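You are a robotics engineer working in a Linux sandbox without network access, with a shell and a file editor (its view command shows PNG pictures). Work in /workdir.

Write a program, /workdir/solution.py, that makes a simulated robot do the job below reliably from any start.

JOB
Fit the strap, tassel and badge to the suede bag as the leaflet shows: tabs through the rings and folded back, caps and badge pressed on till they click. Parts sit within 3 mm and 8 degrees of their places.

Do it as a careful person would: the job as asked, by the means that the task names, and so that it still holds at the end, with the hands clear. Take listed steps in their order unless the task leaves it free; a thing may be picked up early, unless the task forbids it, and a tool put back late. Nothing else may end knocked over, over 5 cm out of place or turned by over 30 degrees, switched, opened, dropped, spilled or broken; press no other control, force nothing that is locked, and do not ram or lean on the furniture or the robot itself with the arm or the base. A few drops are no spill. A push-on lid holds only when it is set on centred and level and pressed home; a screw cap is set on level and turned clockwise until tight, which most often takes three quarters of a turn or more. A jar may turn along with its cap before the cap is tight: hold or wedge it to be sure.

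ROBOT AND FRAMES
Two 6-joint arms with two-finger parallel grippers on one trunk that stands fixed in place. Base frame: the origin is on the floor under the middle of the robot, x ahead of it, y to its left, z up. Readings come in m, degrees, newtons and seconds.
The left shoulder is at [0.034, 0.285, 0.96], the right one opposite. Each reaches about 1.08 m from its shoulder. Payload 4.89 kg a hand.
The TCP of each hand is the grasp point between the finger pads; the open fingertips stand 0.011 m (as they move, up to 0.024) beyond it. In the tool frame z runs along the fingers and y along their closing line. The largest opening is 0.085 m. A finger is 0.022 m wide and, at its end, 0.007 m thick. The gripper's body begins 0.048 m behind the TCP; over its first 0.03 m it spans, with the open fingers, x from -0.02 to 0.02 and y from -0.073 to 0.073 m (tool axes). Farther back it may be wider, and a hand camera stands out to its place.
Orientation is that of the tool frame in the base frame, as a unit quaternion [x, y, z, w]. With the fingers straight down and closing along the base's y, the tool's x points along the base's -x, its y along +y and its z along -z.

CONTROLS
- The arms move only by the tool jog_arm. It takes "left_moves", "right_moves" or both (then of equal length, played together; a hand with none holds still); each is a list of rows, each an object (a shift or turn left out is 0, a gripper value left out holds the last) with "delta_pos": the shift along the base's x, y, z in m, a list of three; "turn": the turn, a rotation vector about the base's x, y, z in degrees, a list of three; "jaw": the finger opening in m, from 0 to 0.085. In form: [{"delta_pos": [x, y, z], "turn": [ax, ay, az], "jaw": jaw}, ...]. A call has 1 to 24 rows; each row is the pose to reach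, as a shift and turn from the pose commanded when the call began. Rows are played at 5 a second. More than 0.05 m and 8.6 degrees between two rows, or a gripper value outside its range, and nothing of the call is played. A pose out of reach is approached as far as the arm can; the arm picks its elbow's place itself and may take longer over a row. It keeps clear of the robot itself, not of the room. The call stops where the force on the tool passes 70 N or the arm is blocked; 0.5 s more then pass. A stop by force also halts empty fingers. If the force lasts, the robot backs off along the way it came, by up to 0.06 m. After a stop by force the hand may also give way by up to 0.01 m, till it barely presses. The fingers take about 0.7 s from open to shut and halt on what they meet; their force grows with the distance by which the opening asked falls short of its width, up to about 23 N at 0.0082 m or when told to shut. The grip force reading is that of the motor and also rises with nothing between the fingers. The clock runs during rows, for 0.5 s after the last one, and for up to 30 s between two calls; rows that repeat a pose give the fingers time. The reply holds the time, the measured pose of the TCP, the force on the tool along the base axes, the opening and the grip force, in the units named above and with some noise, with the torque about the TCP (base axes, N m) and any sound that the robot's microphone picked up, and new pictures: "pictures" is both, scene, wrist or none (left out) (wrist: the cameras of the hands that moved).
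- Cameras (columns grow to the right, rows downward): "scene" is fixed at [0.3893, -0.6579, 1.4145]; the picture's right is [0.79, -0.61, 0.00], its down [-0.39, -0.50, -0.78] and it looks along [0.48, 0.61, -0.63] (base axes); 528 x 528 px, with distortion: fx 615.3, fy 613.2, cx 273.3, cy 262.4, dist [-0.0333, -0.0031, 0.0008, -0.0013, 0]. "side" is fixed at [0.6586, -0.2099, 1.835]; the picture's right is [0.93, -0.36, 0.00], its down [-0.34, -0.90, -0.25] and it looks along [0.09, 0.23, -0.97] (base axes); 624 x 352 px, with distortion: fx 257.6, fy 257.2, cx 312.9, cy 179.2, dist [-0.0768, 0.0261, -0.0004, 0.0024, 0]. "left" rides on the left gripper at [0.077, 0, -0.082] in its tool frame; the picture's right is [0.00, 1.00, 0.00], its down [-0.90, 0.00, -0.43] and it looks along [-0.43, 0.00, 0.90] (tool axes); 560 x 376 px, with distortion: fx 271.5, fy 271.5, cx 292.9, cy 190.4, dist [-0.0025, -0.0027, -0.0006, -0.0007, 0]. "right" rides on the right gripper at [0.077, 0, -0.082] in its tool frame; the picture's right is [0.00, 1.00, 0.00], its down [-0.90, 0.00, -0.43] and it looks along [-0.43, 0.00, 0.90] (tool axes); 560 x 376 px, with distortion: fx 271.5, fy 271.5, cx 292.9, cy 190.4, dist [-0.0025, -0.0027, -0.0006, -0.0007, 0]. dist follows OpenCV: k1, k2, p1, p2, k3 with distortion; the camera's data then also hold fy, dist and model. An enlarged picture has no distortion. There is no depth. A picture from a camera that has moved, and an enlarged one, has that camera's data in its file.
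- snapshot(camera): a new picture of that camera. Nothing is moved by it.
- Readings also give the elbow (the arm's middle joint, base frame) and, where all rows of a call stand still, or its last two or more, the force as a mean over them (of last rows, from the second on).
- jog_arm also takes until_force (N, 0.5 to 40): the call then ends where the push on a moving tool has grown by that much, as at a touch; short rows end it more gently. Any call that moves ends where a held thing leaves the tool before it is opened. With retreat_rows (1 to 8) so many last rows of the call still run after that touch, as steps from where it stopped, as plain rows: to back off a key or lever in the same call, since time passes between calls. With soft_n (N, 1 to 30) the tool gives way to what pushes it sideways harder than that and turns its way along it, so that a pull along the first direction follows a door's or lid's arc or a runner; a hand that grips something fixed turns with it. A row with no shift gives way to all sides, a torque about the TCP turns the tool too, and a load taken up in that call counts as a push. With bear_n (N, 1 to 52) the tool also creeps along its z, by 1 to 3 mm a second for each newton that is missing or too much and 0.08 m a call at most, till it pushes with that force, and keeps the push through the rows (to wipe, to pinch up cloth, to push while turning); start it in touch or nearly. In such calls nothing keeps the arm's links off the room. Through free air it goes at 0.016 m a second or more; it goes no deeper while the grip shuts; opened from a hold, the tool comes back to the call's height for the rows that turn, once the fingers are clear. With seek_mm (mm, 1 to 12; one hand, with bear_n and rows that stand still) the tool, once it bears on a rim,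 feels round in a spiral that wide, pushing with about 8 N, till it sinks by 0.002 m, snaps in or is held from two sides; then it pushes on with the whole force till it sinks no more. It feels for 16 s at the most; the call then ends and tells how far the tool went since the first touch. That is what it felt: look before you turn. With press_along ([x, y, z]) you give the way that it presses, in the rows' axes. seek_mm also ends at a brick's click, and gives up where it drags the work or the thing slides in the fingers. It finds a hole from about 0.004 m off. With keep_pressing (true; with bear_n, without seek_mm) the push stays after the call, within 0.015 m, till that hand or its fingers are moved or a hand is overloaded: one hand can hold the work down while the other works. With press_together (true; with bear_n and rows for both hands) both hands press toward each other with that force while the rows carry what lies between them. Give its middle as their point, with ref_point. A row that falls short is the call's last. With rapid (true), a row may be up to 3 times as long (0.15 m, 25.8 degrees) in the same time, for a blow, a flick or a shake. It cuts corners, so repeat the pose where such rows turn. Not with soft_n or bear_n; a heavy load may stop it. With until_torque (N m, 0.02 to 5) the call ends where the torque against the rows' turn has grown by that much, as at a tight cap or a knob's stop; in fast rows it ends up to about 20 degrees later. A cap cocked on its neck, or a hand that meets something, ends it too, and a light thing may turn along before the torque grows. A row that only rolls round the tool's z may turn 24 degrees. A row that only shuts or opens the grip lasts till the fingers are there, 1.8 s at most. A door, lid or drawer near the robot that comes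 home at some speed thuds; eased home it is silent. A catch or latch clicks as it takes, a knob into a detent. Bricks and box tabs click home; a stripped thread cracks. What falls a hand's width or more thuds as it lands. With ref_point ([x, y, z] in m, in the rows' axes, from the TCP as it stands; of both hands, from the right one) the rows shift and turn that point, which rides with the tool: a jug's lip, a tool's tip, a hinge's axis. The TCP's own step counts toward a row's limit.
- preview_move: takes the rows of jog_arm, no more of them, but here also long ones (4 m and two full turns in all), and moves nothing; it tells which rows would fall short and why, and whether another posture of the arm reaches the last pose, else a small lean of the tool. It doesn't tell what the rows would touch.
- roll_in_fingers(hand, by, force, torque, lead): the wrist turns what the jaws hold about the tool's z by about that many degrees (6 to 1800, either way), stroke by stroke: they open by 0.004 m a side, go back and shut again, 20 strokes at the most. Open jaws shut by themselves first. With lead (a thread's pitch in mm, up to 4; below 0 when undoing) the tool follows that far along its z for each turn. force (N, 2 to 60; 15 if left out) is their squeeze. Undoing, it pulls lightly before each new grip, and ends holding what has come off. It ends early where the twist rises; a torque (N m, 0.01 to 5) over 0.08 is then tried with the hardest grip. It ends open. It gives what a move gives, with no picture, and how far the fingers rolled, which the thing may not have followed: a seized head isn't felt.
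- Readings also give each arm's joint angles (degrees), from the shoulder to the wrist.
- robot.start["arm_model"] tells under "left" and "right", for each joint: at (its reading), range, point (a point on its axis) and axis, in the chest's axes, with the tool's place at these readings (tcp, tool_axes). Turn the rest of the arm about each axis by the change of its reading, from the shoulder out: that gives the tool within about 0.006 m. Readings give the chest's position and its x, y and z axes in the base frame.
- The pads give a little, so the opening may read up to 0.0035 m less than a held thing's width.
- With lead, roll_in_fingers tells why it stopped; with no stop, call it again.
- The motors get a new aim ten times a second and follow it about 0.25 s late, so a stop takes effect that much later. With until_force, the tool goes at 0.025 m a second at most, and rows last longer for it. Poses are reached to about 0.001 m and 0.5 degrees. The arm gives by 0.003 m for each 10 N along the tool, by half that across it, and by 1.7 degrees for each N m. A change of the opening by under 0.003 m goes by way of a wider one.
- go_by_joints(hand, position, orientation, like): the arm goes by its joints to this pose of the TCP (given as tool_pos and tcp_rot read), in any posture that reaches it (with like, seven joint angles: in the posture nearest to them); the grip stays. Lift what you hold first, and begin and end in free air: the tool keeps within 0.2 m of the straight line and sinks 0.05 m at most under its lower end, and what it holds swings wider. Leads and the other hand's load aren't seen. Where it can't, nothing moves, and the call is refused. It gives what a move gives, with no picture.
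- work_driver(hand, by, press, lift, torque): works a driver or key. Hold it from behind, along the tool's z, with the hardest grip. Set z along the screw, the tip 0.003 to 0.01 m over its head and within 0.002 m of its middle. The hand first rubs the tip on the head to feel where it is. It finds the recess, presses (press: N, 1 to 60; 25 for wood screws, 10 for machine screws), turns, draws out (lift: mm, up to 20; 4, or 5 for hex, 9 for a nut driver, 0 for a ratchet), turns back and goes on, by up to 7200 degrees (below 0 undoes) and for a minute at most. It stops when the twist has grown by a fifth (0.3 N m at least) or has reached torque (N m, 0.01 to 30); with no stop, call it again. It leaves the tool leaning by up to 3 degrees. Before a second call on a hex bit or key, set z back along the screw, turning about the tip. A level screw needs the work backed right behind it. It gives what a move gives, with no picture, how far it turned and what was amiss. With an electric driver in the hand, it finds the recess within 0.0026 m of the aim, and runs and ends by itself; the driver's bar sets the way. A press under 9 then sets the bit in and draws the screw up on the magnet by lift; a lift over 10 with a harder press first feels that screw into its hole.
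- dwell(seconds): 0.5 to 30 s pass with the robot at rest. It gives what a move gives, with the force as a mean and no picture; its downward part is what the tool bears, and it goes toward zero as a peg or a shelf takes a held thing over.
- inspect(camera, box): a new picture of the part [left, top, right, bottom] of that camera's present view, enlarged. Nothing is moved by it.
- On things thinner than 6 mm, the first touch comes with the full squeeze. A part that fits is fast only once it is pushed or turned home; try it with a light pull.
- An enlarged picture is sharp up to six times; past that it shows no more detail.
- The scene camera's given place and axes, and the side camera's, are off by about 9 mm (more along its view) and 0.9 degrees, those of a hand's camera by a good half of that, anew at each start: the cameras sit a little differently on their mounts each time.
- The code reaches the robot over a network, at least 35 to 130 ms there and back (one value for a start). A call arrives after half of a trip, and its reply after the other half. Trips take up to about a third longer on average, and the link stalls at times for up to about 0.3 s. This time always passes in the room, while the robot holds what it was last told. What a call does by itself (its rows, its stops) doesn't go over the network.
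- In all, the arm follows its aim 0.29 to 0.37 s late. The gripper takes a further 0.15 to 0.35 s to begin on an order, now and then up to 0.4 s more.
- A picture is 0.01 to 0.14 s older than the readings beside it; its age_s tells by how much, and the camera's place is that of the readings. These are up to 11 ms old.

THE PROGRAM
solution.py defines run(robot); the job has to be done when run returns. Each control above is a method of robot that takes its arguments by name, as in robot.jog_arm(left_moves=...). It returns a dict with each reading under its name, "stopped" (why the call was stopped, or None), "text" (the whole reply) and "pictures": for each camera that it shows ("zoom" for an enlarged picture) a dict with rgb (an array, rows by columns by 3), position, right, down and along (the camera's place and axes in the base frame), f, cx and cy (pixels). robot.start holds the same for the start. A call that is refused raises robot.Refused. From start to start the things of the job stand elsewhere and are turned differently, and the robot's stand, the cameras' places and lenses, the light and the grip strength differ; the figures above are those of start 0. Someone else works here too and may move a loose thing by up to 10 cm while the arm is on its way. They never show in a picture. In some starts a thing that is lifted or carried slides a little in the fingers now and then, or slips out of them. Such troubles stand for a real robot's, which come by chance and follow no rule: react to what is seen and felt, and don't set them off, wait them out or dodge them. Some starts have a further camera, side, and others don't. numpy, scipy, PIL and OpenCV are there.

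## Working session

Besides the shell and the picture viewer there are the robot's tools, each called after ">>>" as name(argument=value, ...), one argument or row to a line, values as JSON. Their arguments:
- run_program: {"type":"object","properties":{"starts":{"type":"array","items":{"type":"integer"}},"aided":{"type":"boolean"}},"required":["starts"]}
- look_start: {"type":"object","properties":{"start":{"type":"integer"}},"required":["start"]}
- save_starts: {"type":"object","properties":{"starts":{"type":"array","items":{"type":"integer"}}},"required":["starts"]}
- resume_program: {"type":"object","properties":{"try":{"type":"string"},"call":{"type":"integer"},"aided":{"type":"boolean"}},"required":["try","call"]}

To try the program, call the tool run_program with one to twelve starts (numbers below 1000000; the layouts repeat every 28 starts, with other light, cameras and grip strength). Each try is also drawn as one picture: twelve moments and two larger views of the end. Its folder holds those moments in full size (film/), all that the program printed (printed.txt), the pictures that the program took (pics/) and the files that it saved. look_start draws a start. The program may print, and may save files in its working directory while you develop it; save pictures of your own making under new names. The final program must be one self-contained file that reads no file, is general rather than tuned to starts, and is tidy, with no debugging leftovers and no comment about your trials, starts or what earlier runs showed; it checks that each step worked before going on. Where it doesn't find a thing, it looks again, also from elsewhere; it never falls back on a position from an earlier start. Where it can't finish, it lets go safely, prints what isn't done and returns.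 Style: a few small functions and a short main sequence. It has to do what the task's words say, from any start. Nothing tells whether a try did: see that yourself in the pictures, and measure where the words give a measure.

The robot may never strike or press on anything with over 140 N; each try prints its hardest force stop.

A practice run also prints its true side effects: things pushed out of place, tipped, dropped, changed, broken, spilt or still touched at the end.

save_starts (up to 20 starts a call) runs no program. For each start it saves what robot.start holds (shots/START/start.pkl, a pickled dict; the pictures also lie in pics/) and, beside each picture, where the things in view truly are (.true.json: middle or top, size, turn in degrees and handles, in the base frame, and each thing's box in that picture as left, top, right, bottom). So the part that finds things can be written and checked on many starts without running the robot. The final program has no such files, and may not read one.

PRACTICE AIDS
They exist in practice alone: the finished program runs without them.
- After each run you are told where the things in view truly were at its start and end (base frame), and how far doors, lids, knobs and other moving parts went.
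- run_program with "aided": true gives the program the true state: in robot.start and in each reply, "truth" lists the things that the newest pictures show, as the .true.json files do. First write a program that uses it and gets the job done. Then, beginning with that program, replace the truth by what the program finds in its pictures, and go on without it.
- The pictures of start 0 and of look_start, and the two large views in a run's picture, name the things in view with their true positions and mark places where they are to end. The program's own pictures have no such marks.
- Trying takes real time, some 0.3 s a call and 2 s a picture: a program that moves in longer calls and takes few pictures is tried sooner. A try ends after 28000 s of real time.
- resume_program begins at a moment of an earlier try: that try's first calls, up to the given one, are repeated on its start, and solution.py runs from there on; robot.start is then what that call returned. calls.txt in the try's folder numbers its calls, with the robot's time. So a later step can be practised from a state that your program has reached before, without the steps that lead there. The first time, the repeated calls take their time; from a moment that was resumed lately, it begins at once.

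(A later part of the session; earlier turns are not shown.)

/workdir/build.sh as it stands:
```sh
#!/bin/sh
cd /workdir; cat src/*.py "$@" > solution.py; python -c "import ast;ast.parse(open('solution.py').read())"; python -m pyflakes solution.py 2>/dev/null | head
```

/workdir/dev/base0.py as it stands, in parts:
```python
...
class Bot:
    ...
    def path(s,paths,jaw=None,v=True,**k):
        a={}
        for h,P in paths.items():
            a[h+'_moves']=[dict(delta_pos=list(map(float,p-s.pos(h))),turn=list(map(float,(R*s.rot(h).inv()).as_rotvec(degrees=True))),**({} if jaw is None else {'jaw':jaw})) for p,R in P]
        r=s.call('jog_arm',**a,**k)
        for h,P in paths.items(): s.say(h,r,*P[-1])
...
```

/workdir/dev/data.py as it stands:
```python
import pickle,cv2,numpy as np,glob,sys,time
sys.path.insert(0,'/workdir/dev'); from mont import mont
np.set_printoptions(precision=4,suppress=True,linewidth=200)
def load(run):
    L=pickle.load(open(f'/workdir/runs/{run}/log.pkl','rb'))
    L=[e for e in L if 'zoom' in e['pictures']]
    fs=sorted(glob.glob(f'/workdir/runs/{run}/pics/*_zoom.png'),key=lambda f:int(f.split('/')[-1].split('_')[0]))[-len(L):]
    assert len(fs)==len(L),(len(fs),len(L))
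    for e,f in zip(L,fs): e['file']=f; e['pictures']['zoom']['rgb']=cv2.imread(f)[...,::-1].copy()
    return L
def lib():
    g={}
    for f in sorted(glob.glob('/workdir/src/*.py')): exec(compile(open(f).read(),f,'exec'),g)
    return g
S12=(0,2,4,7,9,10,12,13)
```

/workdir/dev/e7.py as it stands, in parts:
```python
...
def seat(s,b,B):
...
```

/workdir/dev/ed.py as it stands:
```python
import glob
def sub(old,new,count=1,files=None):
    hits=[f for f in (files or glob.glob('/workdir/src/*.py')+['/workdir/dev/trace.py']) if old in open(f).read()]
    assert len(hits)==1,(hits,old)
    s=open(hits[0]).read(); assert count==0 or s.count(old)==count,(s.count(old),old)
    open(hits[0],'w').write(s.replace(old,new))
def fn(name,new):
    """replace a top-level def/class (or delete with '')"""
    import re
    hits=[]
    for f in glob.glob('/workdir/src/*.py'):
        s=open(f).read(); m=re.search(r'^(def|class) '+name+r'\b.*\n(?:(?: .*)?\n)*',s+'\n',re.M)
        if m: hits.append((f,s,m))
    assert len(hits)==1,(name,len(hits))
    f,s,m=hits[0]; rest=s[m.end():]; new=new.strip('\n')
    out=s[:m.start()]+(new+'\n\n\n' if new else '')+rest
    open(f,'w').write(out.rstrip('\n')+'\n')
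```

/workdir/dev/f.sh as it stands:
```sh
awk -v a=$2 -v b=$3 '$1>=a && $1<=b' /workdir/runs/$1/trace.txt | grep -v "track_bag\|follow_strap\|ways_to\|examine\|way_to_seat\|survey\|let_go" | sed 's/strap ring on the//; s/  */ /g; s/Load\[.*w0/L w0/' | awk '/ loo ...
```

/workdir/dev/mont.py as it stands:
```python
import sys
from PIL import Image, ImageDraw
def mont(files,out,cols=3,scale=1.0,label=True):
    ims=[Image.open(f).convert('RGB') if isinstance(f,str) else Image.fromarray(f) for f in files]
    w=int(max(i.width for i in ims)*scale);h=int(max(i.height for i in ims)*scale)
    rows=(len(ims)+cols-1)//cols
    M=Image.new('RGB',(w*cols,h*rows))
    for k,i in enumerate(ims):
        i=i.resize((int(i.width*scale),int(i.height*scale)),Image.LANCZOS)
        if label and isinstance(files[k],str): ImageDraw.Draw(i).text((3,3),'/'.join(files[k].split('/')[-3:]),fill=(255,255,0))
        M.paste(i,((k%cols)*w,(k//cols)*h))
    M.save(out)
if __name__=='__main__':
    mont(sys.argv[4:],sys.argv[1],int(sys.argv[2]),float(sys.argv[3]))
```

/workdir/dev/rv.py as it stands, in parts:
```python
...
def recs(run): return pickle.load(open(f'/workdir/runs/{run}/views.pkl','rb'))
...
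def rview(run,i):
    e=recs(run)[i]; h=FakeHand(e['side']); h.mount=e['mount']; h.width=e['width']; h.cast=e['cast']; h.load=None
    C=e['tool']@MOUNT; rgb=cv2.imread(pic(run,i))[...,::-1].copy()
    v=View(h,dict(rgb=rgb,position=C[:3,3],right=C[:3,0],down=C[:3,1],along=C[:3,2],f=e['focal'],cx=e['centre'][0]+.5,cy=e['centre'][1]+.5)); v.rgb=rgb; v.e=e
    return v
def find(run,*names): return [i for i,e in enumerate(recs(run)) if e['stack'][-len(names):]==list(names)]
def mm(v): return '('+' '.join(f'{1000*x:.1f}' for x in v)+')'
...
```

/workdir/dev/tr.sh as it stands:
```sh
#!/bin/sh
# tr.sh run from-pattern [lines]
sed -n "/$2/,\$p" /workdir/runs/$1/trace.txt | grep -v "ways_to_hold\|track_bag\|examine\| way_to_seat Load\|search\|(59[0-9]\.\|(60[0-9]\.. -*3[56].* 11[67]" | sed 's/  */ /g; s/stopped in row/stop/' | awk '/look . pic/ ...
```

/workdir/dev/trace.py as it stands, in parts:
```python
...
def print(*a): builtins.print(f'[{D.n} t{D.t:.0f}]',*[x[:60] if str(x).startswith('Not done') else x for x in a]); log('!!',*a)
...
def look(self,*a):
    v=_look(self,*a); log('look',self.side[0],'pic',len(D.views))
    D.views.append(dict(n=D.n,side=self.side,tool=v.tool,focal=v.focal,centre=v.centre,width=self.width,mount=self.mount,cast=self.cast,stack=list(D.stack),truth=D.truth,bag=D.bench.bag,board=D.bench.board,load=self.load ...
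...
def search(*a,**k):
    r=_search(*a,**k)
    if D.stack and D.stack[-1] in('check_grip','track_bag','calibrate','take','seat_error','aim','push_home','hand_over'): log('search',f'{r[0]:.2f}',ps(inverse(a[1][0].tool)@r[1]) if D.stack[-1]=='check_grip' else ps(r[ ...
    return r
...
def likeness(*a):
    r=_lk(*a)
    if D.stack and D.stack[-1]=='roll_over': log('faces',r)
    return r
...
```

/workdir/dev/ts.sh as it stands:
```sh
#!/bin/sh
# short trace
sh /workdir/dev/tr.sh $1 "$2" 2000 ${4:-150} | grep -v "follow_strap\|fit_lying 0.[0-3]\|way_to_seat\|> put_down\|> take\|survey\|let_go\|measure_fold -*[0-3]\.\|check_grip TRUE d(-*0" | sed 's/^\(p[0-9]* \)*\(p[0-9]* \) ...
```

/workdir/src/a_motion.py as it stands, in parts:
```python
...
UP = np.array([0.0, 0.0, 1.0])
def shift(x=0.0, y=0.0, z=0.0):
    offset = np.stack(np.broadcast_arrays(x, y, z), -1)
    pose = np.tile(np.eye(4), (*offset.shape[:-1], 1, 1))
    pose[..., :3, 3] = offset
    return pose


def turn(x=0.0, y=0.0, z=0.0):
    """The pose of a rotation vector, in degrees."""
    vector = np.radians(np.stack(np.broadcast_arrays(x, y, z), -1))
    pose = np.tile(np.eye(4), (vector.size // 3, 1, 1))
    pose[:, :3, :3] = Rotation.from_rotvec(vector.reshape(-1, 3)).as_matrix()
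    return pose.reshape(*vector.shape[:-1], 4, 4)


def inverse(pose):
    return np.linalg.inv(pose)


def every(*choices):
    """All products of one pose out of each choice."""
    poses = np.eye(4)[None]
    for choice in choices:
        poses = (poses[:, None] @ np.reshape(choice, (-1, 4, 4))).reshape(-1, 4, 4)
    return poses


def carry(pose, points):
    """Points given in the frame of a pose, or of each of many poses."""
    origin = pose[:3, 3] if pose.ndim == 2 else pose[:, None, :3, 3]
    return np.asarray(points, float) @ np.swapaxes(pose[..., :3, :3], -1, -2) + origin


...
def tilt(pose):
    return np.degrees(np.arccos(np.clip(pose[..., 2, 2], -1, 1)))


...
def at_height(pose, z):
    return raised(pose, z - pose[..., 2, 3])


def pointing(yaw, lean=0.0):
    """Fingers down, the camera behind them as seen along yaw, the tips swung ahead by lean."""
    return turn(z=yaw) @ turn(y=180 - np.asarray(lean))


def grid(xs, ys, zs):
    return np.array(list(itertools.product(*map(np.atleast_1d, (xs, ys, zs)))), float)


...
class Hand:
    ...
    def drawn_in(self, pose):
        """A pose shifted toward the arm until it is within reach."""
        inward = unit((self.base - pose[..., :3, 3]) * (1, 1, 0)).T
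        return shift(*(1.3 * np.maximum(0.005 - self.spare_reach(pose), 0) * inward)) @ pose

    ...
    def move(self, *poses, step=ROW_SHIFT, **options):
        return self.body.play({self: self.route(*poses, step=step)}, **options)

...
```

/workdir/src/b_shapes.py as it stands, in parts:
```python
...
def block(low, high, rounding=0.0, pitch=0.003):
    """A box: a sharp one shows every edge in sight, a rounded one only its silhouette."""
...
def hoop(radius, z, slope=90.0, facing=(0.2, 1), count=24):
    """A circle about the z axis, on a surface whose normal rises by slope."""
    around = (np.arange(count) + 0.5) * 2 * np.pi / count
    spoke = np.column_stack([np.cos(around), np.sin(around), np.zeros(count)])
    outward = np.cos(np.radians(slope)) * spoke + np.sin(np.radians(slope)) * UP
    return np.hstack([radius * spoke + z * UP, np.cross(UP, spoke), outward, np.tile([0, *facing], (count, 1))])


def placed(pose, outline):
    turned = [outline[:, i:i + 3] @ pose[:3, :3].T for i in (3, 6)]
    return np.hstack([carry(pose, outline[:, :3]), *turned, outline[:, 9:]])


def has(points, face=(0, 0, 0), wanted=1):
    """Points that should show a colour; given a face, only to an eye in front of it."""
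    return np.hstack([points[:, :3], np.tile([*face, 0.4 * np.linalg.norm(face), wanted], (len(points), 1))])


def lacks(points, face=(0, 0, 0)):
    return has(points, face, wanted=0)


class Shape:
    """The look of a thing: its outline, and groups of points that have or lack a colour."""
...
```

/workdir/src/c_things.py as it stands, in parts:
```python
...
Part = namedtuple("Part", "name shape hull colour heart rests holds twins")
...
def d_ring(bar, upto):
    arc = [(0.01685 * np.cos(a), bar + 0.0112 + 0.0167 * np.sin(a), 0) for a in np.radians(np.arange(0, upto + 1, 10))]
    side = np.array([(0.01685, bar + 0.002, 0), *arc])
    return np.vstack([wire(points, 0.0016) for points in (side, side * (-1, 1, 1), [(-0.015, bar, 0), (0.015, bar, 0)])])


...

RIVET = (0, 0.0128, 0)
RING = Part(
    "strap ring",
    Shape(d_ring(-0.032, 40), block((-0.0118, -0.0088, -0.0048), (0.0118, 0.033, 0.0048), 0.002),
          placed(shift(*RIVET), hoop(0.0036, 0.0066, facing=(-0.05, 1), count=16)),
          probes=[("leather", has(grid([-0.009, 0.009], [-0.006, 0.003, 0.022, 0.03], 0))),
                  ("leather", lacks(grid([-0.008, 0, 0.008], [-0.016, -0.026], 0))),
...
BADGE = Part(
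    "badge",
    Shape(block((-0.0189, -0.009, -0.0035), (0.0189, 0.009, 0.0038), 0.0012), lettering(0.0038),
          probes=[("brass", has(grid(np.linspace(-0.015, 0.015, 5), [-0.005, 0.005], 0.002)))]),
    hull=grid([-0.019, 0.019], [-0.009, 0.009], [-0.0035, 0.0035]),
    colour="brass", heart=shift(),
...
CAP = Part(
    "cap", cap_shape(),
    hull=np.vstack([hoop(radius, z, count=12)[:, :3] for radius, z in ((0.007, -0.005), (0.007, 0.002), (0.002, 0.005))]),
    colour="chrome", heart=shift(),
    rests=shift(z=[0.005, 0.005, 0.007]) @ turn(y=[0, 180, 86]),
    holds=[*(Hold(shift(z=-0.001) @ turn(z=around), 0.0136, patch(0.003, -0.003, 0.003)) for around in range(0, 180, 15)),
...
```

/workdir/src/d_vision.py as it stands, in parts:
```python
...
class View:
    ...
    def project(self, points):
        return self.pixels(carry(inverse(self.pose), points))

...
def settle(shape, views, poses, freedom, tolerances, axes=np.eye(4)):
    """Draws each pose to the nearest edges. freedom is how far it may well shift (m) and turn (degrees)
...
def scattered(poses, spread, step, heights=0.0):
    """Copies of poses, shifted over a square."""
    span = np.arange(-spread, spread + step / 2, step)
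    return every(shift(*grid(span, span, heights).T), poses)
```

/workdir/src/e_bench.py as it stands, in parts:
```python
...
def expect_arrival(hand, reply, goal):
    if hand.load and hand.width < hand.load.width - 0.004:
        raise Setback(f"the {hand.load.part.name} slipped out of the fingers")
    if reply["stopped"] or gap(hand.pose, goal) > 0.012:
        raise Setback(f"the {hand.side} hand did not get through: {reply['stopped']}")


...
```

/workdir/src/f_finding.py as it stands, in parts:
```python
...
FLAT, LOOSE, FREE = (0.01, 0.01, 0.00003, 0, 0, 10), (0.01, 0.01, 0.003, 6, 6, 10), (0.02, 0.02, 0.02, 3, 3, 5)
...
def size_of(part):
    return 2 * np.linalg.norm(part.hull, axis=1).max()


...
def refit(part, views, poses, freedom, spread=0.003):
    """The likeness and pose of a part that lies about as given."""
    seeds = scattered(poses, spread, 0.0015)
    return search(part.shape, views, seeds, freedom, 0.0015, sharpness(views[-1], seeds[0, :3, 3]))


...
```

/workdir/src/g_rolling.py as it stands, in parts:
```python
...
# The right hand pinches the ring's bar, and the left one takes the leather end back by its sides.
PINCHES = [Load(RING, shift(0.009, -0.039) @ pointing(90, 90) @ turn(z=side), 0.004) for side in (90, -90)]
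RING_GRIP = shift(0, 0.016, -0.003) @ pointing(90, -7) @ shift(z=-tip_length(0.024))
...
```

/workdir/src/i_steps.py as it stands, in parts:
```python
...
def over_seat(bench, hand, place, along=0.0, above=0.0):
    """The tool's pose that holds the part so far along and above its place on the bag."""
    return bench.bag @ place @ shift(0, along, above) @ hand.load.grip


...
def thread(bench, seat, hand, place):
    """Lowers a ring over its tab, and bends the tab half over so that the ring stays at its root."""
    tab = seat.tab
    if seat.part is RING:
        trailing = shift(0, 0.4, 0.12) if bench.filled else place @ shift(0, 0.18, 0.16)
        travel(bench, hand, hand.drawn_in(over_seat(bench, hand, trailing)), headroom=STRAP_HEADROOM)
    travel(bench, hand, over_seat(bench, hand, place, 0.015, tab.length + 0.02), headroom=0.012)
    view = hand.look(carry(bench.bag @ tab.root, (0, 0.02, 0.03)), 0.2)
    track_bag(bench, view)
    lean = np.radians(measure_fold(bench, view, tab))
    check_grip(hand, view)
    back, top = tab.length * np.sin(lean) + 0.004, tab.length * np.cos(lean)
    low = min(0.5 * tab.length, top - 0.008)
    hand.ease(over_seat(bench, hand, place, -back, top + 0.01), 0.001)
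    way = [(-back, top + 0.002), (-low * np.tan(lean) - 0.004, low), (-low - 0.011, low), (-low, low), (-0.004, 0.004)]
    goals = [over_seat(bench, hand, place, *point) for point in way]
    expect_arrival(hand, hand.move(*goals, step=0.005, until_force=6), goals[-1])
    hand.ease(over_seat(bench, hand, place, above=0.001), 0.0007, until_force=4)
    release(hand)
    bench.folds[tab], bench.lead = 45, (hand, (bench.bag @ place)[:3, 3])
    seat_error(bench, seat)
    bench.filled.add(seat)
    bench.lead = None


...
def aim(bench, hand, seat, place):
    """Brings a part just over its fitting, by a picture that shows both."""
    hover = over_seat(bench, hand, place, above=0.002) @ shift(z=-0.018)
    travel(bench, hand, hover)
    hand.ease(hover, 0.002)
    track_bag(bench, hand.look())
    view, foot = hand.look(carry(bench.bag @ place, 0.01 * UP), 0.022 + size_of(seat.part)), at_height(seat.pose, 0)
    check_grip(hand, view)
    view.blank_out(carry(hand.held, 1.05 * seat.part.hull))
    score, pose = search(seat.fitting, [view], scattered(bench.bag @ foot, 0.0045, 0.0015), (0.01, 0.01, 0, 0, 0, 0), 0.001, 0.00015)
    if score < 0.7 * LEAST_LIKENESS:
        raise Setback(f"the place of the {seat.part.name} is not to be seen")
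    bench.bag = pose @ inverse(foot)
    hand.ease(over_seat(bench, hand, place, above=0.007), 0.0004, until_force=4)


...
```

```bash
cd /workdir/dev && sh f.sh 025_start15 60 112 200; cat rv.py; cat trace.py
```

```text
p22 65 t123 search 0.51 (736.6 -89.2 796.0)y0.1t0
65 t123 measure_fold 51.000 TRUE left leat 50.6; middle le -0.9; right lea 0.0
65 t123 search 0.41 (646.6 10.7 801.0)y6.3t2
65 t123 seat_error (0.1 -1.2 -0.0)y6.3t2 TRUE ring (-89.5 101.2 4.0)y5t11; left leat 50.6; middle le -0.9; right lea 0.0
p23 p24 68 t126 fit_lying 0.378 (737.9 258.6 758.7)y-69.7t74 TRUE d(-0.9 0.4 -1.7)y-44.0t79
p25 70 t131 fit_lying 0.337 (734.9 259.3 759.4)y-72.4t79 TRUE d(2.1 -0.3 -2.4)y-44.0t79
p26 72 t134 fit_lying 0.261 (737.0 258.4 757.8)y-71.2t107 TRUE d(-0.0 0.6 -0.8)y-44.0t79
p27 p28 p29 78 t145 read_strap right-hand tab (-309, '(-75.4 367.0 -48.4)') TRUE R
78 t145 way_to_roll L w0.004] (730.8 132.7 956.0)y-50.8t90 (730.8 132.7 956.0)y-50.8t25 
78 t145 > take left (737.0 258.4 757.8)y-71.2t107 L w0.011]
p30 80 t157 search 0.23 (735.9 258.5 757.8)y-71.4t107
85 t163 . l (758.2 260.7 773.1) F [0.2, -0.5, 0.4] w 0.0111
85 t163 > roll_over right-hand tab
85 t163 way_to_roll L w0.004] (730.8 132.7 956.0)y-50.8t90 (730.8 132.7 956.0)y-50.8t25 
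86 t166 > hand_over left right L w0.004]
p31 p32 89 t170 search 0.27 (729.8 134.6 959.5)y-50.7t90
93 t177 . r (703.1 110.2 975.7) F [4.2, -3.8, 0.4] w 0.0034
96 t184 > hand_over right left L w0.024]
p33 p34 99 t185 search 0.17 (734.0 129.4 952.1)y-38.7t23
103 t192 . l (749.7 148.8 964.3) F [0.7, -0.3, 0.9] w 0.0244
p35 106 t195 search 0.11 (13.8 0.2 21.2)y-269.9t173
106 t195 search 0.14 (14.1 -0.0 21.4)y-269.4t176
106 t195 !! hang the strap: the strap ring does not sit well in the fingers
106 t195 > put_down left (732.0 128.0 757.6)y-38.7t23
109 t204 . l (748.7 146.9 772.1) F [-0.4, 0.0, 0.0] w 0.0244 stopped in row 3 (left hand): F
110 t205 . l (748.7 147.2 772.1) F [-0.5, 1.1, 1.6] w 0.0244 stopped in row 2 (left hand): F
112 t208 put_down TRUE d(14.0 -28.0 -12.6)y-46.0t0
# replay the views of a traced run
import sys; sys.path.insert(0,'/workdir/dev')
from off import *
from mont import mont
import functools, glob
np.set_printoptions(precision=4,suppress=True,linewidth=200)
@functools.lru_cache(None)
def recs(run): return pickle.load(open(f'/workdir/runs/{run}/views.pkl','rb'))
def pic(run,i): return sorted(glob.glob(f'/workdir/runs/{run}/pics/*_zoom.png'),key=lambda f:int(f.split('/')[-1].split('_')[0]))[-len(recs(run)):][i]
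def rview(run,i):
    e=recs(run)[i]; h=FakeHand(e['side']); h.mount=e['mount']; h.width=e['width']; h.cast=e['cast']; h.load=None
    C=e['tool']@MOUNT; rgb=cv2.imread(pic(run,i))[...,::-1].copy()
    v=View(h,dict(rgb=rgb,position=C[:3,3],right=C[:3,0],down=C[:3,1],along=C[:3,2],f=e['focal'],cx=e['centre'][0]+.5,cy=e['centre'][1]+.5)); v.rgb=rgb; v.e=e
    return v
def find(run,*names): return [i for i,e in enumerate(recs(run)) if e['stack'][-len(names):]==list(names)]
def mm(v): return '('+' '.join(f'{1000*x:.1f}' for x in v)+')'
def ps(P): return f'{mm(P[:3,3])}y{heading(P):.1f}t{tilt(P):.0f}'
if __name__=='__main__':
    # rv.py cols scale run:i,j run:k
    ims=[]
    for a in sys.argv[3:]:
        run,ii=a.split(':')
        ims+=[pic(run,int(i)) for i in ii.split(',')]
    mont(ims,'/workdir/v/a.png',int(sys.argv[1]),float(sys.argv[2]))

# ---- dev only
import time, pickle, re, functools, traceback, builtins
np.set_printoptions(precision=4,suppress=True,linewidth=200)
class Dev: pass
D=Dev(); D.f=open('trace.txt','w'); D.n=0; D.t=0; D.truth=[]; D.known={}; D.views=[]; D.stack=[]; D.t0=time.time(); D.bench=None; D.part='cap'; D.res=[]
def log(*a): builtins.print(f'{D.n} t{D.t:.0f}',' '*len(D.stack),*a,file=D.f,flush=True)
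def print(*a): builtins.print(f'[{D.n} t{D.t:.0f}]',*[x[:60] if str(x).startswith('Not done') else x for x in a]); log('!!',*a)
def mm(v): return '('+' '.join(f'{1000*x:.1f}' for x in v)+')'
def ps(P): return f'{mm(P[:3,3])}y{heading(P):.1f}t{tilt(P):.0f}'
def fmt(r):
    if isinstance(r,np.ndarray) and r.shape==(4,4): return ps(r)
    if isinstance(r,Load): return f'Load[{mm(r.grip[:3,3])} z{r.grip[:3,2].round(2)} x{r.grip[:3,0].round(1)} w{r.width}]'
    if isinstance(r,Hand): return r.side
    if isinstance(r,(Seat,Tab,Part)): return r.name
    if isinstance(r,(float,np.floating)): return f'{r:.3f}'
    if isinstance(r,tuple): return ' '.join(map(fmt,r))
    if isinstance(r,(list,np.ndarray)): return f'n={len(r)}'
    return '' if r is None or isinstance(r,(Bench,View,Shape)) else str(r)[:40]
class Spy:
    def __init__(s,robot): s._r=robot; s.start=robot.start; s.Refused=robot.Refused; D.truth=robot.start.get('truth',[])
    def __getattr__(s,name):
        def f(**k):
            r=getattr(s._r,name)(**k); D.n+=1; D.t=r.get('t',D.t); D.truth=r.get('truth',D.truth)
            if 't' in r:
                ex=[re.sub(r'the force on the tool changed.*','F',l)[:110] for l in r['text'].split('\n') if not l.startswith(('left_','right_','chest','t:','left joints','right joints'))]
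                for h in ('left','right'):
                    if h+'_moves' in k and (ex or np.abs(r[h+'_contact_force']).max()>2.2 or 'delta_pos' not in k[h+'_moves'][0] and k[h+'_moves'][0]['jaw']==0): log('.',h[0],mm(r[h+'_tool_pos']),'F',r[h+'_contact_force'],'w',r[h+'_width'],*ex)
                for h in D.bench.body.hands if D.bench else ():
                    if h.side+'_moves' in k and h.load: D.part=h.load.part.name
            return r
        return f
def tpose(t): return shift(*t['centre'])@turn(z=t.get('yaw',0))
def tbag():
    for t in D.truth:
        if 'bag' in t['name']: D.known['bag']=at_height(tpose(t)@shift(y=-0.005),BAG_TOP)
    return D.known.get('bag')
def tnear(name,p):
    c=[t for t in D.truth if name in t['name']]
    if not c: return ''
    t=min(c,key=lambda t:np.linalg.norm(t['centre']-p)); return f"TRUE d{mm(t['centre']-p)}y{t.get('yaw')}t{t.get('tilt')}"
def ident(P):
    for v in D.views[::-1]:
        for t in v['truth']:
            if 'own_corners' in t: return 'LRRL'[np.linalg.norm(t['own_corners']-carry(P,(0,.02,0)),axis=1).argmin()]
    return '?'
def trel(*names):
    B=D.bench.bag if D.bench.bag is not None else tbag()
    if B is None: return ''
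    o=[]
    for t in D.truth:
        q=carry(inverse(B),t['centre'])
        if any(n in t['name'] for n in names) and np.abs(q).max()<0.2: o.append(f"{t['name'][:9]} {t['now']}" if 'now' in t else f"{t['name'].split()[-1]} {mm(q)}y{wrapped(t.get('yaw',0)-heading(B)):.0f}t{t.get('tilt')}")
    return 'TRUE '+'; '.join(o) if o else ''
def traced(name,enter=False,extra=None):
    fn=globals()[name]
    @functools.wraps(fn)
    def g(*a,**k):
        if enter: log('>',name,*map(fmt,a))
        D.stack.append(name)
        try: r=fn(*a,**k)
        finally: D.stack.pop()
        if not enter or extra or r is not None: log(name,fmt(r),extra(r,*a) if extra else '')
        return r
    globals()[name]=g
_look=Hand.look
def look(self,*a):
    v=_look(self,*a); log('look',self.side[0],'pic',len(D.views))
    D.views.append(dict(n=D.n,side=self.side,tool=v.tool,focal=v.focal,centre=v.centre,width=self.width,mount=self.mount,cast=self.cast,stack=list(D.stack),truth=D.truth,bag=D.bench.bag,board=D.bench.board,load=self.load and (self.load.part.name,self.load.grip))); return v
Hand.look=look
_play=Body.play
def play(self,routes,*a,**k):
    o={h:h.pose for h in routes}; r=_play(self,routes,*a,**k)
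    for h,p in routes.items(): D.res.append((D.n,h.side,len(p),gap(o[h],p[-1]),gap(p[-2],p[-1]) if len(p)>1 else 0,(h.pose-p[-1])[:3,3],bool(r['stopped']),list(D.stack)))
    return r
Body.play=play
_search=search
def search(*a,**k):
    r=_search(*a,**k)
    if D.stack and D.stack[-1] in('check_grip','track_bag','calibrate','take','seat_error','aim','push_home','hand_over'): log('search',f'{r[0]:.2f}',ps(inverse(a[1][0].tool)@r[1]) if D.stack[-1]=='check_grip' else ps(r[1]))
    return r
_lk=likeness
def likeness(*a):
    r=_lk(*a)
    if D.stack and D.stack[-1]=='roll_over': log('faces',r)
    return r
def install():
    G=globals(); state=lambda r,b,s,*a: trel(s.part.name,*(['tab'] if s.tab else []))
    for n,e,x in (('survey',False,lambda r,b: ps(b.bag)+trel('bag')),('calibrate',False,lambda r,b,h: mm((inverse(MOUNT)@h.mount)[:3,3])+ps(b.bag)+trel('bag')),
        ('lead_bag',True,lambda r,b,p:'goal '+ps(p[-1])),('track_bag',False,lambda r,b,v:trel('bag')),('measure_fold',False,lambda *a:trel('tab')),
        ('fit_lying',False,lambda r,p,*a:tnear(p.name,r[1][:3,3])),('examine',False,None),('ways_to_hold',False,None),('way_to_seat',False,None),('way_to_right',False,None),('take',True,None),
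        ('check_grip',False,lambda r,h,v:tnear(h.load.part.name,(v.tool@inverse(h.load.grip))[:3,3])),('put_down',True,lambda r,b,h,p:tnear(D.part,p[:3,3])),('let_go',True,None),
        ('thread',True,None),('fold',True,None),('press_on',True,state),('seat_error',False,state),('nudge',True,None),('push_home',True,None),('shake_out',True,None),('aim',False,None),('read_strap',False,lambda r,b,h,p,s:f'{b.lay and (round(b.lay.winding),mm(carry(inverse(b.bag),b.lay.links[17,:3,3])))} TRUE '+ident(p)),('roll_over',True,lambda r,b,s:b.lay and b.lay.winding),('way_to_roll',False,None),('hand_over',True,None),('spread_strap',True,None),('follow_strap',False,lambda r,*a:f'{a[3].name[18:23]} {winding(r[1]):.0f}'),('press_tab',False,lambda r,b,s:b.folds[s.tab])):
        if n in G: traced(n,e,x)
    _init=Bench.__init__
    def init(self,robot): _init(self,robot); D.bench=self
    Bench.__init__=init
    _attempt=attempt
    def att(bench,name,*a):
        pickle.dump(dict(name=name,hands={h.side:(h.mount,h.cast,h.offset,{k:v for k,v in h.lens.items()}) for h in bench.body.hands},bag=bench.bag,folds=list(bench.folds.values()),filled=[s.name for s in bench.filled]),open(f'state{D.n}.pkl','wb'))
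        log('=====',name)
        if D.stop and D.stop in name: return False
        return _attempt(bench,name,*a)
    G['attempt']=att
D.stop=None; D.main=run
def run(robot):
    install()
    try: D.main(Spy(robot))
    except Exception: print(traceback.format_exc()[-400:] if "Exception: done" not in traceback.format_exc() else "")
    finally: pickle.dump(D.res,open('res.pkl','wb')); pickle.dump(D.views,open('views.pkl','wb')); print('real',round(time.time()-D.t0),'pics',len(D.views))
```

```bash
cd /workdir/dev && python rv.py 4 0.7 025_start15:30,31,32,33,34,35,36,40
```

```text
(no output)
```

View /workdir/v/a.png

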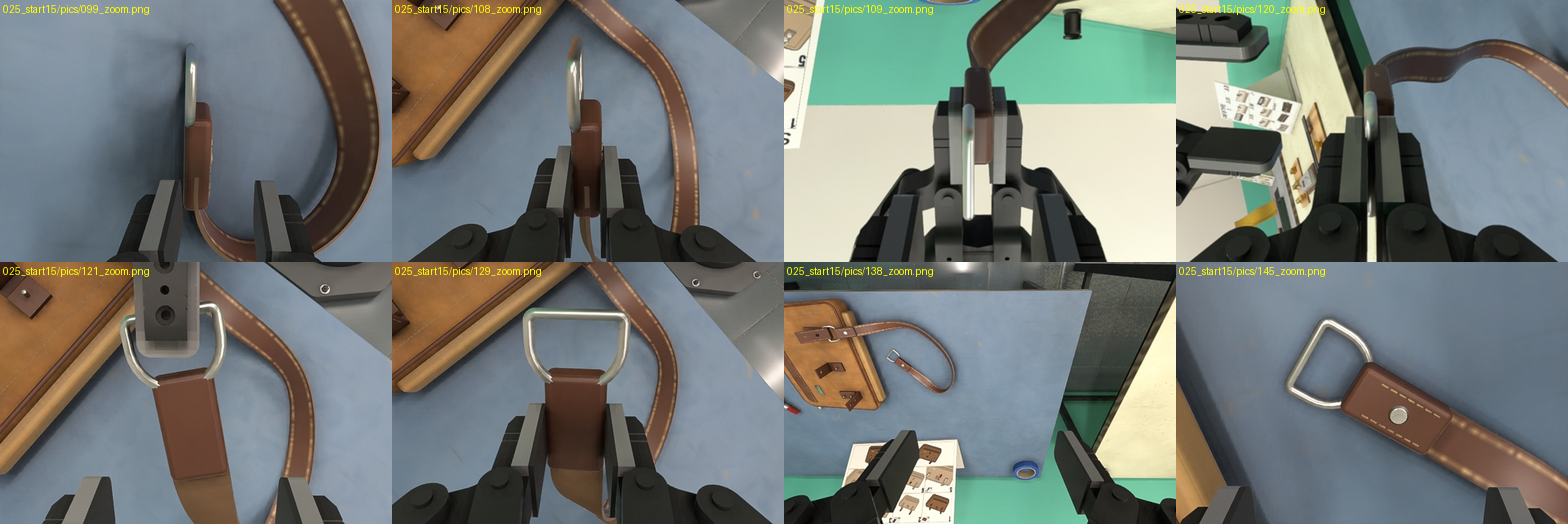

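```bash
cd /workdir/dev && cat off.py; cat > w1.py <<'E'
from rv import *
def ring(wz,lo,hi,rz):
    return Shape(placed(shift(z=wz),d_ring(-0.032, 40)), block((-0.0118, -0.0088, lo), (0.0118, 0.033, hi), 0.002),
          placed(shift(*RIVET), hoop(0.0036, rz, facing=(-0.05, 1), count=16)),
          probes=[("leather", has(grid([-0.009, 0.009], [-0.006, 0.003, 0.022, 0.03], 0))),
                  ("leather", lacks(grid([-0.008, 0, 0.008], [-0.016, -0.026], 0))),
                  ("leather", lacks(hoop(0.0015, 0.0066)[::3, :3] + RIVET, UP), has(hoop(0.0015, -0.005)[::3, :3] + RIVET, -UP))])
run='025_start15'
for i in (39,40,44):
    v=rview(run,i); P=shift(.7459,.1001,.745)@turn(z=-46.8)
    print(i,[round(search(ring(wz,-.0048,.0048,.0066),[v],scattered(P,.003,.0015),FLAT,.0015,.0002)[0],3) for wz in (0.001,0,-.001,-.002,-.003,-.004)])
for ii in ((30,),(25,),(26,),(25,26,30)):
    vs=[rview(run,i) for i in ii]
    for t in (-90,90):
        P=every(shift(.737,.2584,.7578)@turn(z=-71.2),turn(y=t+np.array([-20,-10,0,10,20])))
        print(ii,t,[(lambda r:(round(r[0],3),round(tilt(r[1]))))(search(ring(wz,-.0048,.0048,.0066),vs,scattered(P,.003,.0015),LOOSE,.0015,.0002)) for wz in (0.001,0,-.001,-.002,-.003,-.004)])
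E
python w1.py | sed 's/np.float64//g'
```

```text
# offline helpers
from data import *
globals().update(lib())
SIDES={'left':1,'right':-1}
class FakeHand:
    def __init__(s,side): s.side=side; s.offset=np.eye(4); s.mount=MOUNT.copy(); s.width=0.085; s.cast=np.zeros(2)
def mkview(e,hands):
    side=e['args']['camera']; h=hands[side]; h.width=e[side+'_width']; v=View(h,e['pictures']['zoom']); v.rgb=e['pictures']['zoom']['rgb']; v.e=e; return v
def tpose(t): return shift(*t['centre'])@turn(z=t['yaw'])
def things(e,n): return [t for t in e['truth'] if n in t['name']]
def tbag(e): return at_height(tpose(things(e,'bag')[0])@shift(y=-0.005),0)
def draw(v,items,scale=1,edges=False,mask=True):
    im=cv2.resize(v.rgb,None,fx=scale,fy=scale,interpolation=cv2.INTER_CUBIC)
    if mask:
        m=cv2.resize(np.uint8(v.clear),None,fx=scale,fy=scale,interpolation=0); im[cv2.morphologyEx(m,cv2.MORPH_GRADIENT,np.ones((2,2)))>0]=(0,255,255)
    if edges:
        for p in v.places[:-1]: im[int((p[1]+.5)*scale),int((p[0]+.5)*scale)]=(255,255,0)
    for shape,pose in items:
        rim,shown,pl,wt,miss=v.match(shape,pose[None])
        for p,m in zip(v.pixels(rim[0][shown[0]]),miss[0][shown[0]]):
            cv2.circle(im,(int(((p[0]+.5)*scale-.5)*16),int(((p[1]+.5)*scale-.5)*16)),14,(0,255,0) if m<0.0003 else (255,0,255),-1,cv2.LINE_AA,4)
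    return im
def ortho(v,F,x,y,z,res):
    X,Y=np.meshgrid(np.arange(x[0],x[1],res),np.arange(y[1],y[0],-res)); p=v.project(carry(F,np.dstack([X,Y,X*0+z]))).astype(np.float32)
    return cv2.remap(v.rgb,p[...,0],p[...,1],cv2.INTER_CUBIC)
def hands(run,cal=True):
    H={k:FakeHand(k) for k in SIDES}; L=[e for e in pickle.load(open(f'/workdir/runs/{run}/log.pkl','rb')) if 'zoom' in e['pictures']]
    for k,h in H.items():
        d=[e[k+'_tool_pos']-(camera_pose(e['pictures']['zoom'])@inverse(MOUNT))[:3,3] for e in L if e['args']['camera']==k]
        if d: h.offset=shift(*np.median(d,0))
        if cal: h.mount=pickle.load(open('/workdir/dev/cal.pkl','rb'))[run][k]
    return H
39 [(0.395), (0.373), (0.429), (0.44), (0.416), (0.415)]
40 [(0.381), (0.429), (0.47), (0.491), (0.479), (0.437)]
44 [(0.386), (0.43), (0.477), (0.457), (0.445), (0.469)]
(30,) -90 [((0.247), 80), ((0.23), 72), ((0.286), 79), ((0.284), 80), ((0.42), 79), ((0.256), 79)]
(30,) 90 [((0.281), 101), ((0.237), 100), ((0.231), 102), ((0.259), 101), ((0.211), 101), ((0.181), 99)]
(25,) -90 [((0.268), 80), ((0.282), 79), ((0.316), 80), ((0.318), 79), ((0.39), 79), ((0.396), 78)]
(25,) 90 [((0.308), 98), ((0.271), 101), ((0.264), 81), ((0.271), 81), ((0.299), 102), ((0.288), 85)]
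(26,) -90 [((0.261), 70), ((0.239), 70), ((0.255), 72), ((0.265), 78), ((0.237), 79), ((0.256), 79)]
(26,) 90 [((0.256), 108), ((0.251), 110), ((0.266), 110), ((0.238), 103), ((0.225), 111), ((0.216), 108)]
(25, 26, 30) -90 [((0.177), 79), ((0.19), 77), ((0.211), 78), ((0.219), 78), ((0.253), 79), ((0.248), 78)]
(25, 26, 30) 90 [((0.206), 102), ((0.19), 108), ((0.182), 100), ((0.174), 100), ((0.158), 109), ((0.157), 100)]
```

```bash
cd /workdir/dev && cat > w2.py <<'E'
from rv import *
from scipy.optimize import minimize
def ring(wz,bar,lo,hi,rz,y0,y1,ry,upto=40,wt=0):
    return Shape(placed(shift(z=wz),d_ring(bar, upto)), block((-0.0118, y0, lo), (0.0118, y1, hi), 0.002),
          placed(shift(0,ry,0), hoop(0.0036, rz, facing=(-0.05, 1), count=16)),
          probes=[("leather", has(grid([-0.009, 0.009], [-0.006, 0.003, 0.022, 0.03], 0))),
                  ("leather", lacks(grid([-0.008, 0, 0.008], [-0.016, -0.026], 0)))])
data=[]
for run in [f'025_start{k}' for k in range(14,21)]+[f'024_start{k}' for k in (38,39,56,57,59,62,68)]:
    R=recs(run)
    for i,e in enumerate(R):
        if e['side']!='left' or e['stack'][-1:] not in (['examine'],['take']) or 'nudge' in e['stack']: continue
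        v=rview(run,i)
        ts=[t for t in e['truth'] if 'ring' in t['name'] and t.get('tilt',99)<2 and abs(t['centre'][2]-.745)<.0006]
        ts=[t for t in ts if np.abs(v.project(np.array([t['centre']]))[0]-(280,188)).max()<90]
        if not ts: continue
        t=ts[0]; P=shift(*t['centre'])@turn(z=t['yaw']+np.array([0,180]))
        s,Q=refit(RING,[v],P,FLAT)
        if s>0.38: data.append((v,Q,t)); 
print(len(data))
x0=dict(wz=-.003,bar=-.032,lo=-.0048,hi=.0048,rz=.0066,y0=-.0088,y1=.033,ry=.0128)
def ev(x,show=False):
    sh=ring(**x); S=[];E=[]
    for v,Q,t in data:
        P=settle(sh,[v],Q,FLAT,np.geomspace(.001,.0002,6)); S.append(likeness(sh,[v],P,.0002)[0]); E.append(carry(inverse(P[0]),t['centre']))
    if show: print(np.mean(S).round(3),mm(np.mean(E,0)),mm(np.std(E,0)))
    return np.mean(S)
ev({**x0,'wz':0},1); ev(x0,1)
best=ev(x0)
for st in (.0004,.0002,.0002,.0001):
    for k in x0:
        for d in (st,-st):
            while True:
                x={**x0,k:x0[k]+d}; s=ev(x)
                if s>best+1e-4: best,x0=s,x
                else: break
    print({k:round(v*1000,2) for k,v in x0.items()}); ev(x0,1)
for u in (40,50,60,70): ev({**x0,'upto':u},1)
E
time python w2.py
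```

```text
52
0.434 (0.0 0.1 0.0) (0.4 0.6 0.0)
0.433 (0.0 -0.1 -0.0) (0.4 0.5 0.0)
{'wz': -1.8, 'bar': -32.0, 'lo': -4.8, 'hi': 4.8, 'rz': 7.4, 'y0': -9.2, 'y1': 33.0, 'ry': 12.8}
0.5 (0.0 -0.0 0.0) (0.4 0.4 0.0)
{'wz': -2.0, 'bar': -32.0, 'lo': -4.6, 'hi': 5.0, 'rz': 7.4, 'y0': -9.2, 'y1': 33.0, 'ry': 12.8}
0.507 (0.0 -0.0 0.0) (0.4 0.4 0.0)
{'wz': -2.0, 'bar': -32.0, 'lo': -4.6, 'hi': 5.0, 'rz': 7.4, 'y0': -9.2, 'y1': 33.0, 'ry': 12.8}
0.507 (0.0 -0.0 0.0) (0.4 0.4 0.0)
{'wz': -2.0, 'bar': -32.0, 'lo': -4.6, 'hi': 5.1, 'rz': 7.3, 'y0': -9.3, 'y1': 32.9, 'ry': 12.8}
0.509 (0.0 -0.1 0.0) (0.4 0.4 0.0)
0.509 (0.0 -0.1 0.0) (0.4 0.4 0.0)
0.504 (0.0 -0.1 0.0) (0.4 0.4 0.0)
0.489 (0.0 -0.1 0.0) (0.4 0.4 0.0)
0.476 (0.0 -0.1 0.0) (0.4 0.4 0.0)
real	0m17.345s
user	0m16.500s
sys	0m0.709s
```

```bash
cd /workdir/dev && cat > w3.py <<'E'
from rv import *
import off
def ring(wz,bar,lo,hi,rz,y0,y1,ry,upto=40,wt=0):
    return Shape(placed(shift(z=wz),d_ring(bar, upto)), block((-0.0118, y0, lo), (0.0118, y1, hi), 0.002),
          placed(shift(0,ry,0), hoop(0.0036, rz, facing=(-0.05, 1), count=16)),
          probes=[("leather", has(grid([-0.009, 0.009], [-0.006, 0.003, 0.022, 0.03], 0))),
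                  ("leather", lacks(grid([-0.008, 0, 0.008], [-0.016, -0.026], 0))),
                  ("leather", lacks(hoop(0.0015, 0.0066)[::3, :3] + RIVET, UP), has(hoop(0.0015, -0.005)[::3, :3] + RIVET, -UP))])
old=dict(wz=0,bar=-.032,lo=-.0048,hi=.0048,rz=.0066,y0=-.0088,y1=.033,ry=.0128)
V=[old]+[dict(wz=w,bar=-.032,lo=-.0047,hi=.005,rz=.0071,y0=-.0092,y1=.033,ry=.0128) for w in (-.0015,-.002,-.0025,-.003)]
SH=[ring(**x) for x in V]
runs=[f'025_start{k}' for k in range(14,21)]+[f'024_start{k}' for k in (38,39,56,57,59,62,68)]
G=[];S=[];E=[]
for run in runs:
    R=recs(run)
    for i,e in enumerate(R):
        if e['side']!='left': continue
        if e['load'] and e['stack'][-1:] in (['thread'],['roll_over']):
            v=rview(run,i); P=v.tool@inverse(e['load'][1])
            G.append([search(sh,[v],scattered(P,.003,.0015),(.003,.003,.003,3,3,3),.002,.0002)[0] for sh in SH])
        if e['stack'][-1:]==['seat_error'] and i+1<len(R):
            v=rview(run,i); B=R[i+1]['bag']
            ts=[t for t in e['truth'] if 'ring' in t['name']]
            ts=[t for t in ts if np.abs(v.project(np.array([t['centre']]))[0]-(280,188)).max()<90]
            if not ts: continue
            t=ts[0]; P=at_height(shift(*t['centre'])@turn(z=(t['yaw']+90)%180-90),.801)
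            r=[refit(RING._replace(shape=sh),[v],P@shift(y=-.026)@turn(x=[-2,-10])@shift(y=.026),FLAT) for sh in SH]
            r=[refit(RING._replace(shape=sh),[v],at_height(P@turn(x=[-2,-10]),.801),FLAT) for sh in SH]
            if t['tilt']<8 or 1: S.append([s for s,_ in r]); E.append([[*carry(inverse(p),t['centre']),t['tilt']/1000,tilt(p)/1000] for _,p in r])
print(len(G),np.mean(G,0)); S=np.array(S);E=np.array(E)
for lo,hi in((0,5),(5,9),(9,13),(13,40)):
    m=(E[:,0,3]*1000>=lo)&(E[:,0,3]*1000<hi)
    print(lo,hi,m.sum(),S[m].mean(0)); print(np.hstack([np.median(E[m],0),E[m].std(0)]).round(5)*1000)
E
time python w3.py
```

```text
44 [0.3873 0.4101 0.4126 0.4155 0.4153]
0 5 92 [0.3793 0.4133 0.415  0.4159 0.4142]
[[0.09 0.65 0.02 3.   2.   0.41 0.52 0.02 0.57 1.81]
 [0.04 0.36 0.01 3.   2.   0.38 0.37 0.04 0.57 2.87]
 [0.07 0.34 0.01 3.   2.   0.39 0.36 0.04 0.57 3.24]
 [0.07 0.29 0.01 3.   2.   0.39 0.41 0.05 0.57 3.64]
 [0.08 0.23 0.01 3.   2.   0.39 0.4  0.06 0.57 3.98]]
5 9 4 [0.3884 0.4054 0.4115 0.4249 0.4337]
[[-0.21  0.87 -0.97  6.5   2.    0.31  0.21  0.01  0.5   0.  ]
 [-0.16  0.5  -0.98  6.5   2.    0.34  0.26  0.05  0.5   3.46]
 [-0.14  0.55 -0.92  6.5  10.    0.33  0.2   0.05  0.5   3.46]
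 [-0.14  0.71 -0.89  6.5  10.    0.32  0.21  0.04  0.5   0.  ]
 [-0.13  0.46 -0.94  6.5  10.    0.32  0.37  0.06  0.5   0.  ]]
9 13 62 [0.3825 0.4238 0.4317 0.4316 0.4255]
[[ 0.13  0.64 -0.96 10.    2.    0.35  0.5   0.55  0.93  4.  ]
 [ 0.09  0.62 -0.86 10.   10.    0.34  0.53  0.53  0.93  2.18]
 [ 0.1   0.56 -0.87 10.   10.    0.33  0.5   0.53  0.93  2.18]
 [ 0.1   0.53 -0.88 10.   10.    0.33  0.48  0.53  0.93  2.18]
 [ 0.12  0.51 -0.89 10.   10.    0.34  0.47  0.54  0.93  2.18]]
13 40 32 [0.3627 0.3734 0.3683 0.3604 0.3518]
[[ 0.22  0.84 -0.88 14.   10.    0.28  0.95  1.    3.    2.65]
 [ 0.22  0.62 -0.9  14.   10.    0.3   1.04  0.95  3.    1.94]
 [ 0.25  0.59 -0.91 14.   10.    0.3   1.27  0.9   3.    1.39]
 [ 0.29  0.54 -0.92 14.   10.    0.34  1.47  0.86  3.    1.94]
 [ 0.31  0.55 -0.92 14.   10.    0.36  1.34  0.89  3.    1.39]]
real	1m3.768s
user	1m2.252s
sys	0m0.453s
```

```bash
cd /workdir/dev && cat > e1.py <<'E'
from ed import *
sub('''RIVET = (0, 0.0128, 0)
RING = Part(
    "strap ring",
    Shape(d_ring(-0.032, 40), block((-0.0118, -0.0088, -0.0048), (0.0118, 0.033, 0.0048), 0.002),
          placed(shift(*RIVET), hoop(0.0036, 0.0066, facing=(-0.05, 1), count=16)),''','''RIVET, WIRE_HEIGHT = (0, 0.0128, 0), -0.0025
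RING = Part(
    "strap ring",
    Shape(placed(shift(z=WIRE_HEIGHT), d_ring(-0.032, 40)), block((-0.0118, -0.0092, -0.0047), (0.0118, 0.033, 0.005), 0.002),
          placed(shift(*RIVET), hoop(0.0036, 0.0071, facing=(-0.05, 1), count=16)),''')
sub("shift(0.009, -0.039) @ pointing(90, 90)","shift(0.009, -0.039, WIRE_HEIGHT) @ pointing(90, 90)")
sub("hover = over_seat(bench, hand, place, above=0.002) @ shift(z=-0.018)","hover = over_seat(bench, hand, place, above=0.002) @ shift(size_of(CAP) - size_of(seat.part), 0, -0.018)")
sub('''(-low - 0.011, low), (-low, low), (-0.004, 0.004)]
    goals = [over_seat(bench, hand, place, *point) for point in way]
    expect_arrival(hand, hand.move(*goals, step=0.005, until_force=6), goals[-1])
''','''(-low - 0.011, low), (-low, low)]
    goals = [over_seat(bench, hand, place, *point) for point in way]
    expect_arrival(hand, hand.move(*goals, step=0.005, until_force=6), goals[-1])
    hand.move(over_seat(bench, hand, place, -0.004, 0.004), step=0.005, until_force=7)
''')
E
python e1.py; python - <<'E'
import sys; sys.path.insert(0,'/workdir/dev')
from rv import *
print(size_of(CAP),size_of(BADGE))
for run in [f'025_start{k}' for k in range(14,20)]+[f'024_start{k}' for k in (38,39,56,57,59,68)]:
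    for i in find(run,'aim'):
        e=recs(run)[i]
        if e['load'][0]=='badge': print(run,i,e['load'][1][:3,2].round(2),e['load'][1][:3,0].round(2))
E
sh ts.sh 025_start17 "did not get through" 6 170; grep -n -B8 "did not get through" ../runs/025_start17/trace.txt | cut -c1-170 | head -30
```

```text
0.017204650534085254 0.04262628297189423
025_start14 141 [ 0. -0. -1.] [-1.  0. -0.]
025_start14 142 [ 0. -0. -1.] [-1.  0. -0.]
025_start14 152 [ 0.07  0.   -1.  ] [-1.    0.   -0.07]
025_start14 153 [ 0.07  0.   -1.  ] [-1.    0.   -0.07]
025_start14 163 [-0.05 -0.   -1.  ] [-1.   -0.    0.05]
025_start14 164 [-0.05 -0.   -1.  ] [-1.   -0.    0.05]
025_start15 99 [ 0. -0. -1.] [-1.  0. -0.]
025_start15 100 [ 0. -0. -1.] [-1.  0. -0.]
025_start16 99 [-0.  0. -1.] [ 1. -0. -0.]
025_start16 100 [-0.  0. -1.] [ 1. -0. -0.]
025_start17 127 [-0. -0. -1.] [ 1.  0. -0.]
025_start17 128 [-0. -0. -1.] [ 1.  0. -0.]
025_start18 93 [ 0.  0. -1.] [-1. -0. -0.]
025_start18 94 [ 0.  0. -1.] [-1. -0. -0.]
025_start19 98 [-0.  0. -1.] [ 1. -0. -0.]
025_start19 99 [-0.  0. -1.] [ 1. -0. -0.]
024_start38 112 [ 0. -0. -1.] [-1.  0. -0.]
024_start38 113 [ 0. -0. -1.] [-1.  0. -0.]
024_start39 98 [-0.03 -0.   -1.  ] [ 1.   -0.   -0.03]
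024_start39 99 [-0.03 -0.   -1.  ] [ 1.   -0.   -0.03]
024_start56 101 [ 0.  0. -1.] [-1. -0. -0.]
024_start56 102 [ 0.  0. -1.] [-1. -0. -0.]
024_start57 138 [-0.  0. -1.] [ 1. -0. -0.]
024_start57 139 [-0.  0. -1.] [ 1. -0. -0.]
024_start59 120 [ 0.  0. -1.] [-1. -0. -0.]
024_start59 121 [ 0.  0. -1.] [-1. -0. -0.]
024_start68 127 [ 0.  0. -1.] [-1. -0. -0.]
024_start68 128 [ 0.  0. -1.] [-1. -0. -0.]
99 t200 !! hang the strap: the left hand did not get through: stop 24 (left hand): the force on the tool changed by as much as was asked; the commanded pose now lies on t
105 t211 . l (856.0 240.5 765.0) F [-0.3, -0.2, 1.0] w 0.0242 stop 2 (left hand): F
107 t214 put_down TRUE d(2.0 -0.0 -0.0)y6.0t0
p35 113 t222 fit_lying 0.552 (857.4 225.9 745.0)y5.5t0 TRUE d(0.6 0.1 0.0)y6.0t0
p36 115 t226 fit_lying 0.513 (857.6 226.4 745.0)y5.5t0 TRUE d(0.4 -0.4 0.0)y6.0t0
121 t238 read_strap  left-hand tab (164, '(173.3 330.9 -44.1)') TRUE L
96-96 t192   look l pic 31
97-96 t192    search 0.62 (769.2 27.0 796.0)y0.1t0
98-96 t192   track_bag  TRUE bag (-0.1 5.0 -21.0)y-0t0
99-96 t192   measure_fold 0.000 TRUE left leat 0.0; middle le -0.3; right lea 50.8
100-96 t192    search 0.44 (14.1 0.0 19.4)y90.0t180
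101-96 t192    search 0.44 (14.0 0.0 19.4)y89.6t179
102-96 t192   check_grip  TRUE d(-0.0 -0.9 -0.1)y0.0t1
103-99 t200   . l (678.3 126.9 833.7) F [0.1, 0.3, 1.7] w 0.0242 stopped in row 24 (left hand): F
104:99 t200  !! hang the strap: the left hand did not get through: stopped in row 24 (left hand): the force on the tool changed by as much as was asked; the commanded pos
```

```bash
cd /workdir/dev && cat > e1.py <<'E'
from ed import *
sub("hover = over_seat(bench, hand, place, above=0.002) @ shift(size_of(CAP) - size_of(seat.part), 0, -0.018)","size, foot = size_of(seat.part), at_height(seat.pose, 0)\n    hover = hand.drawn_in(over_seat(bench, hand, place, above=0.002) @ shift(size_of(CAP) - size, 0, -0.018))")
sub("view, foot = hand.look(carry(bench.bag @ place, 0.01 * UP), 0.022 + size_of(seat.part)), at_height(seat.pose, 0)","view = hand.look((hand.held + bench.bag @ place)[:3, 3] / 2, 0.005 + 2 * size)")
sub("('let_go',True,None),","('let_go',True,None),('clear_way',True,None),('lay_aside',True,None),")
E
python e1.py; cd ..; ./build.sh dev/trace.py dev/x.py
```

```text
(no output)
```

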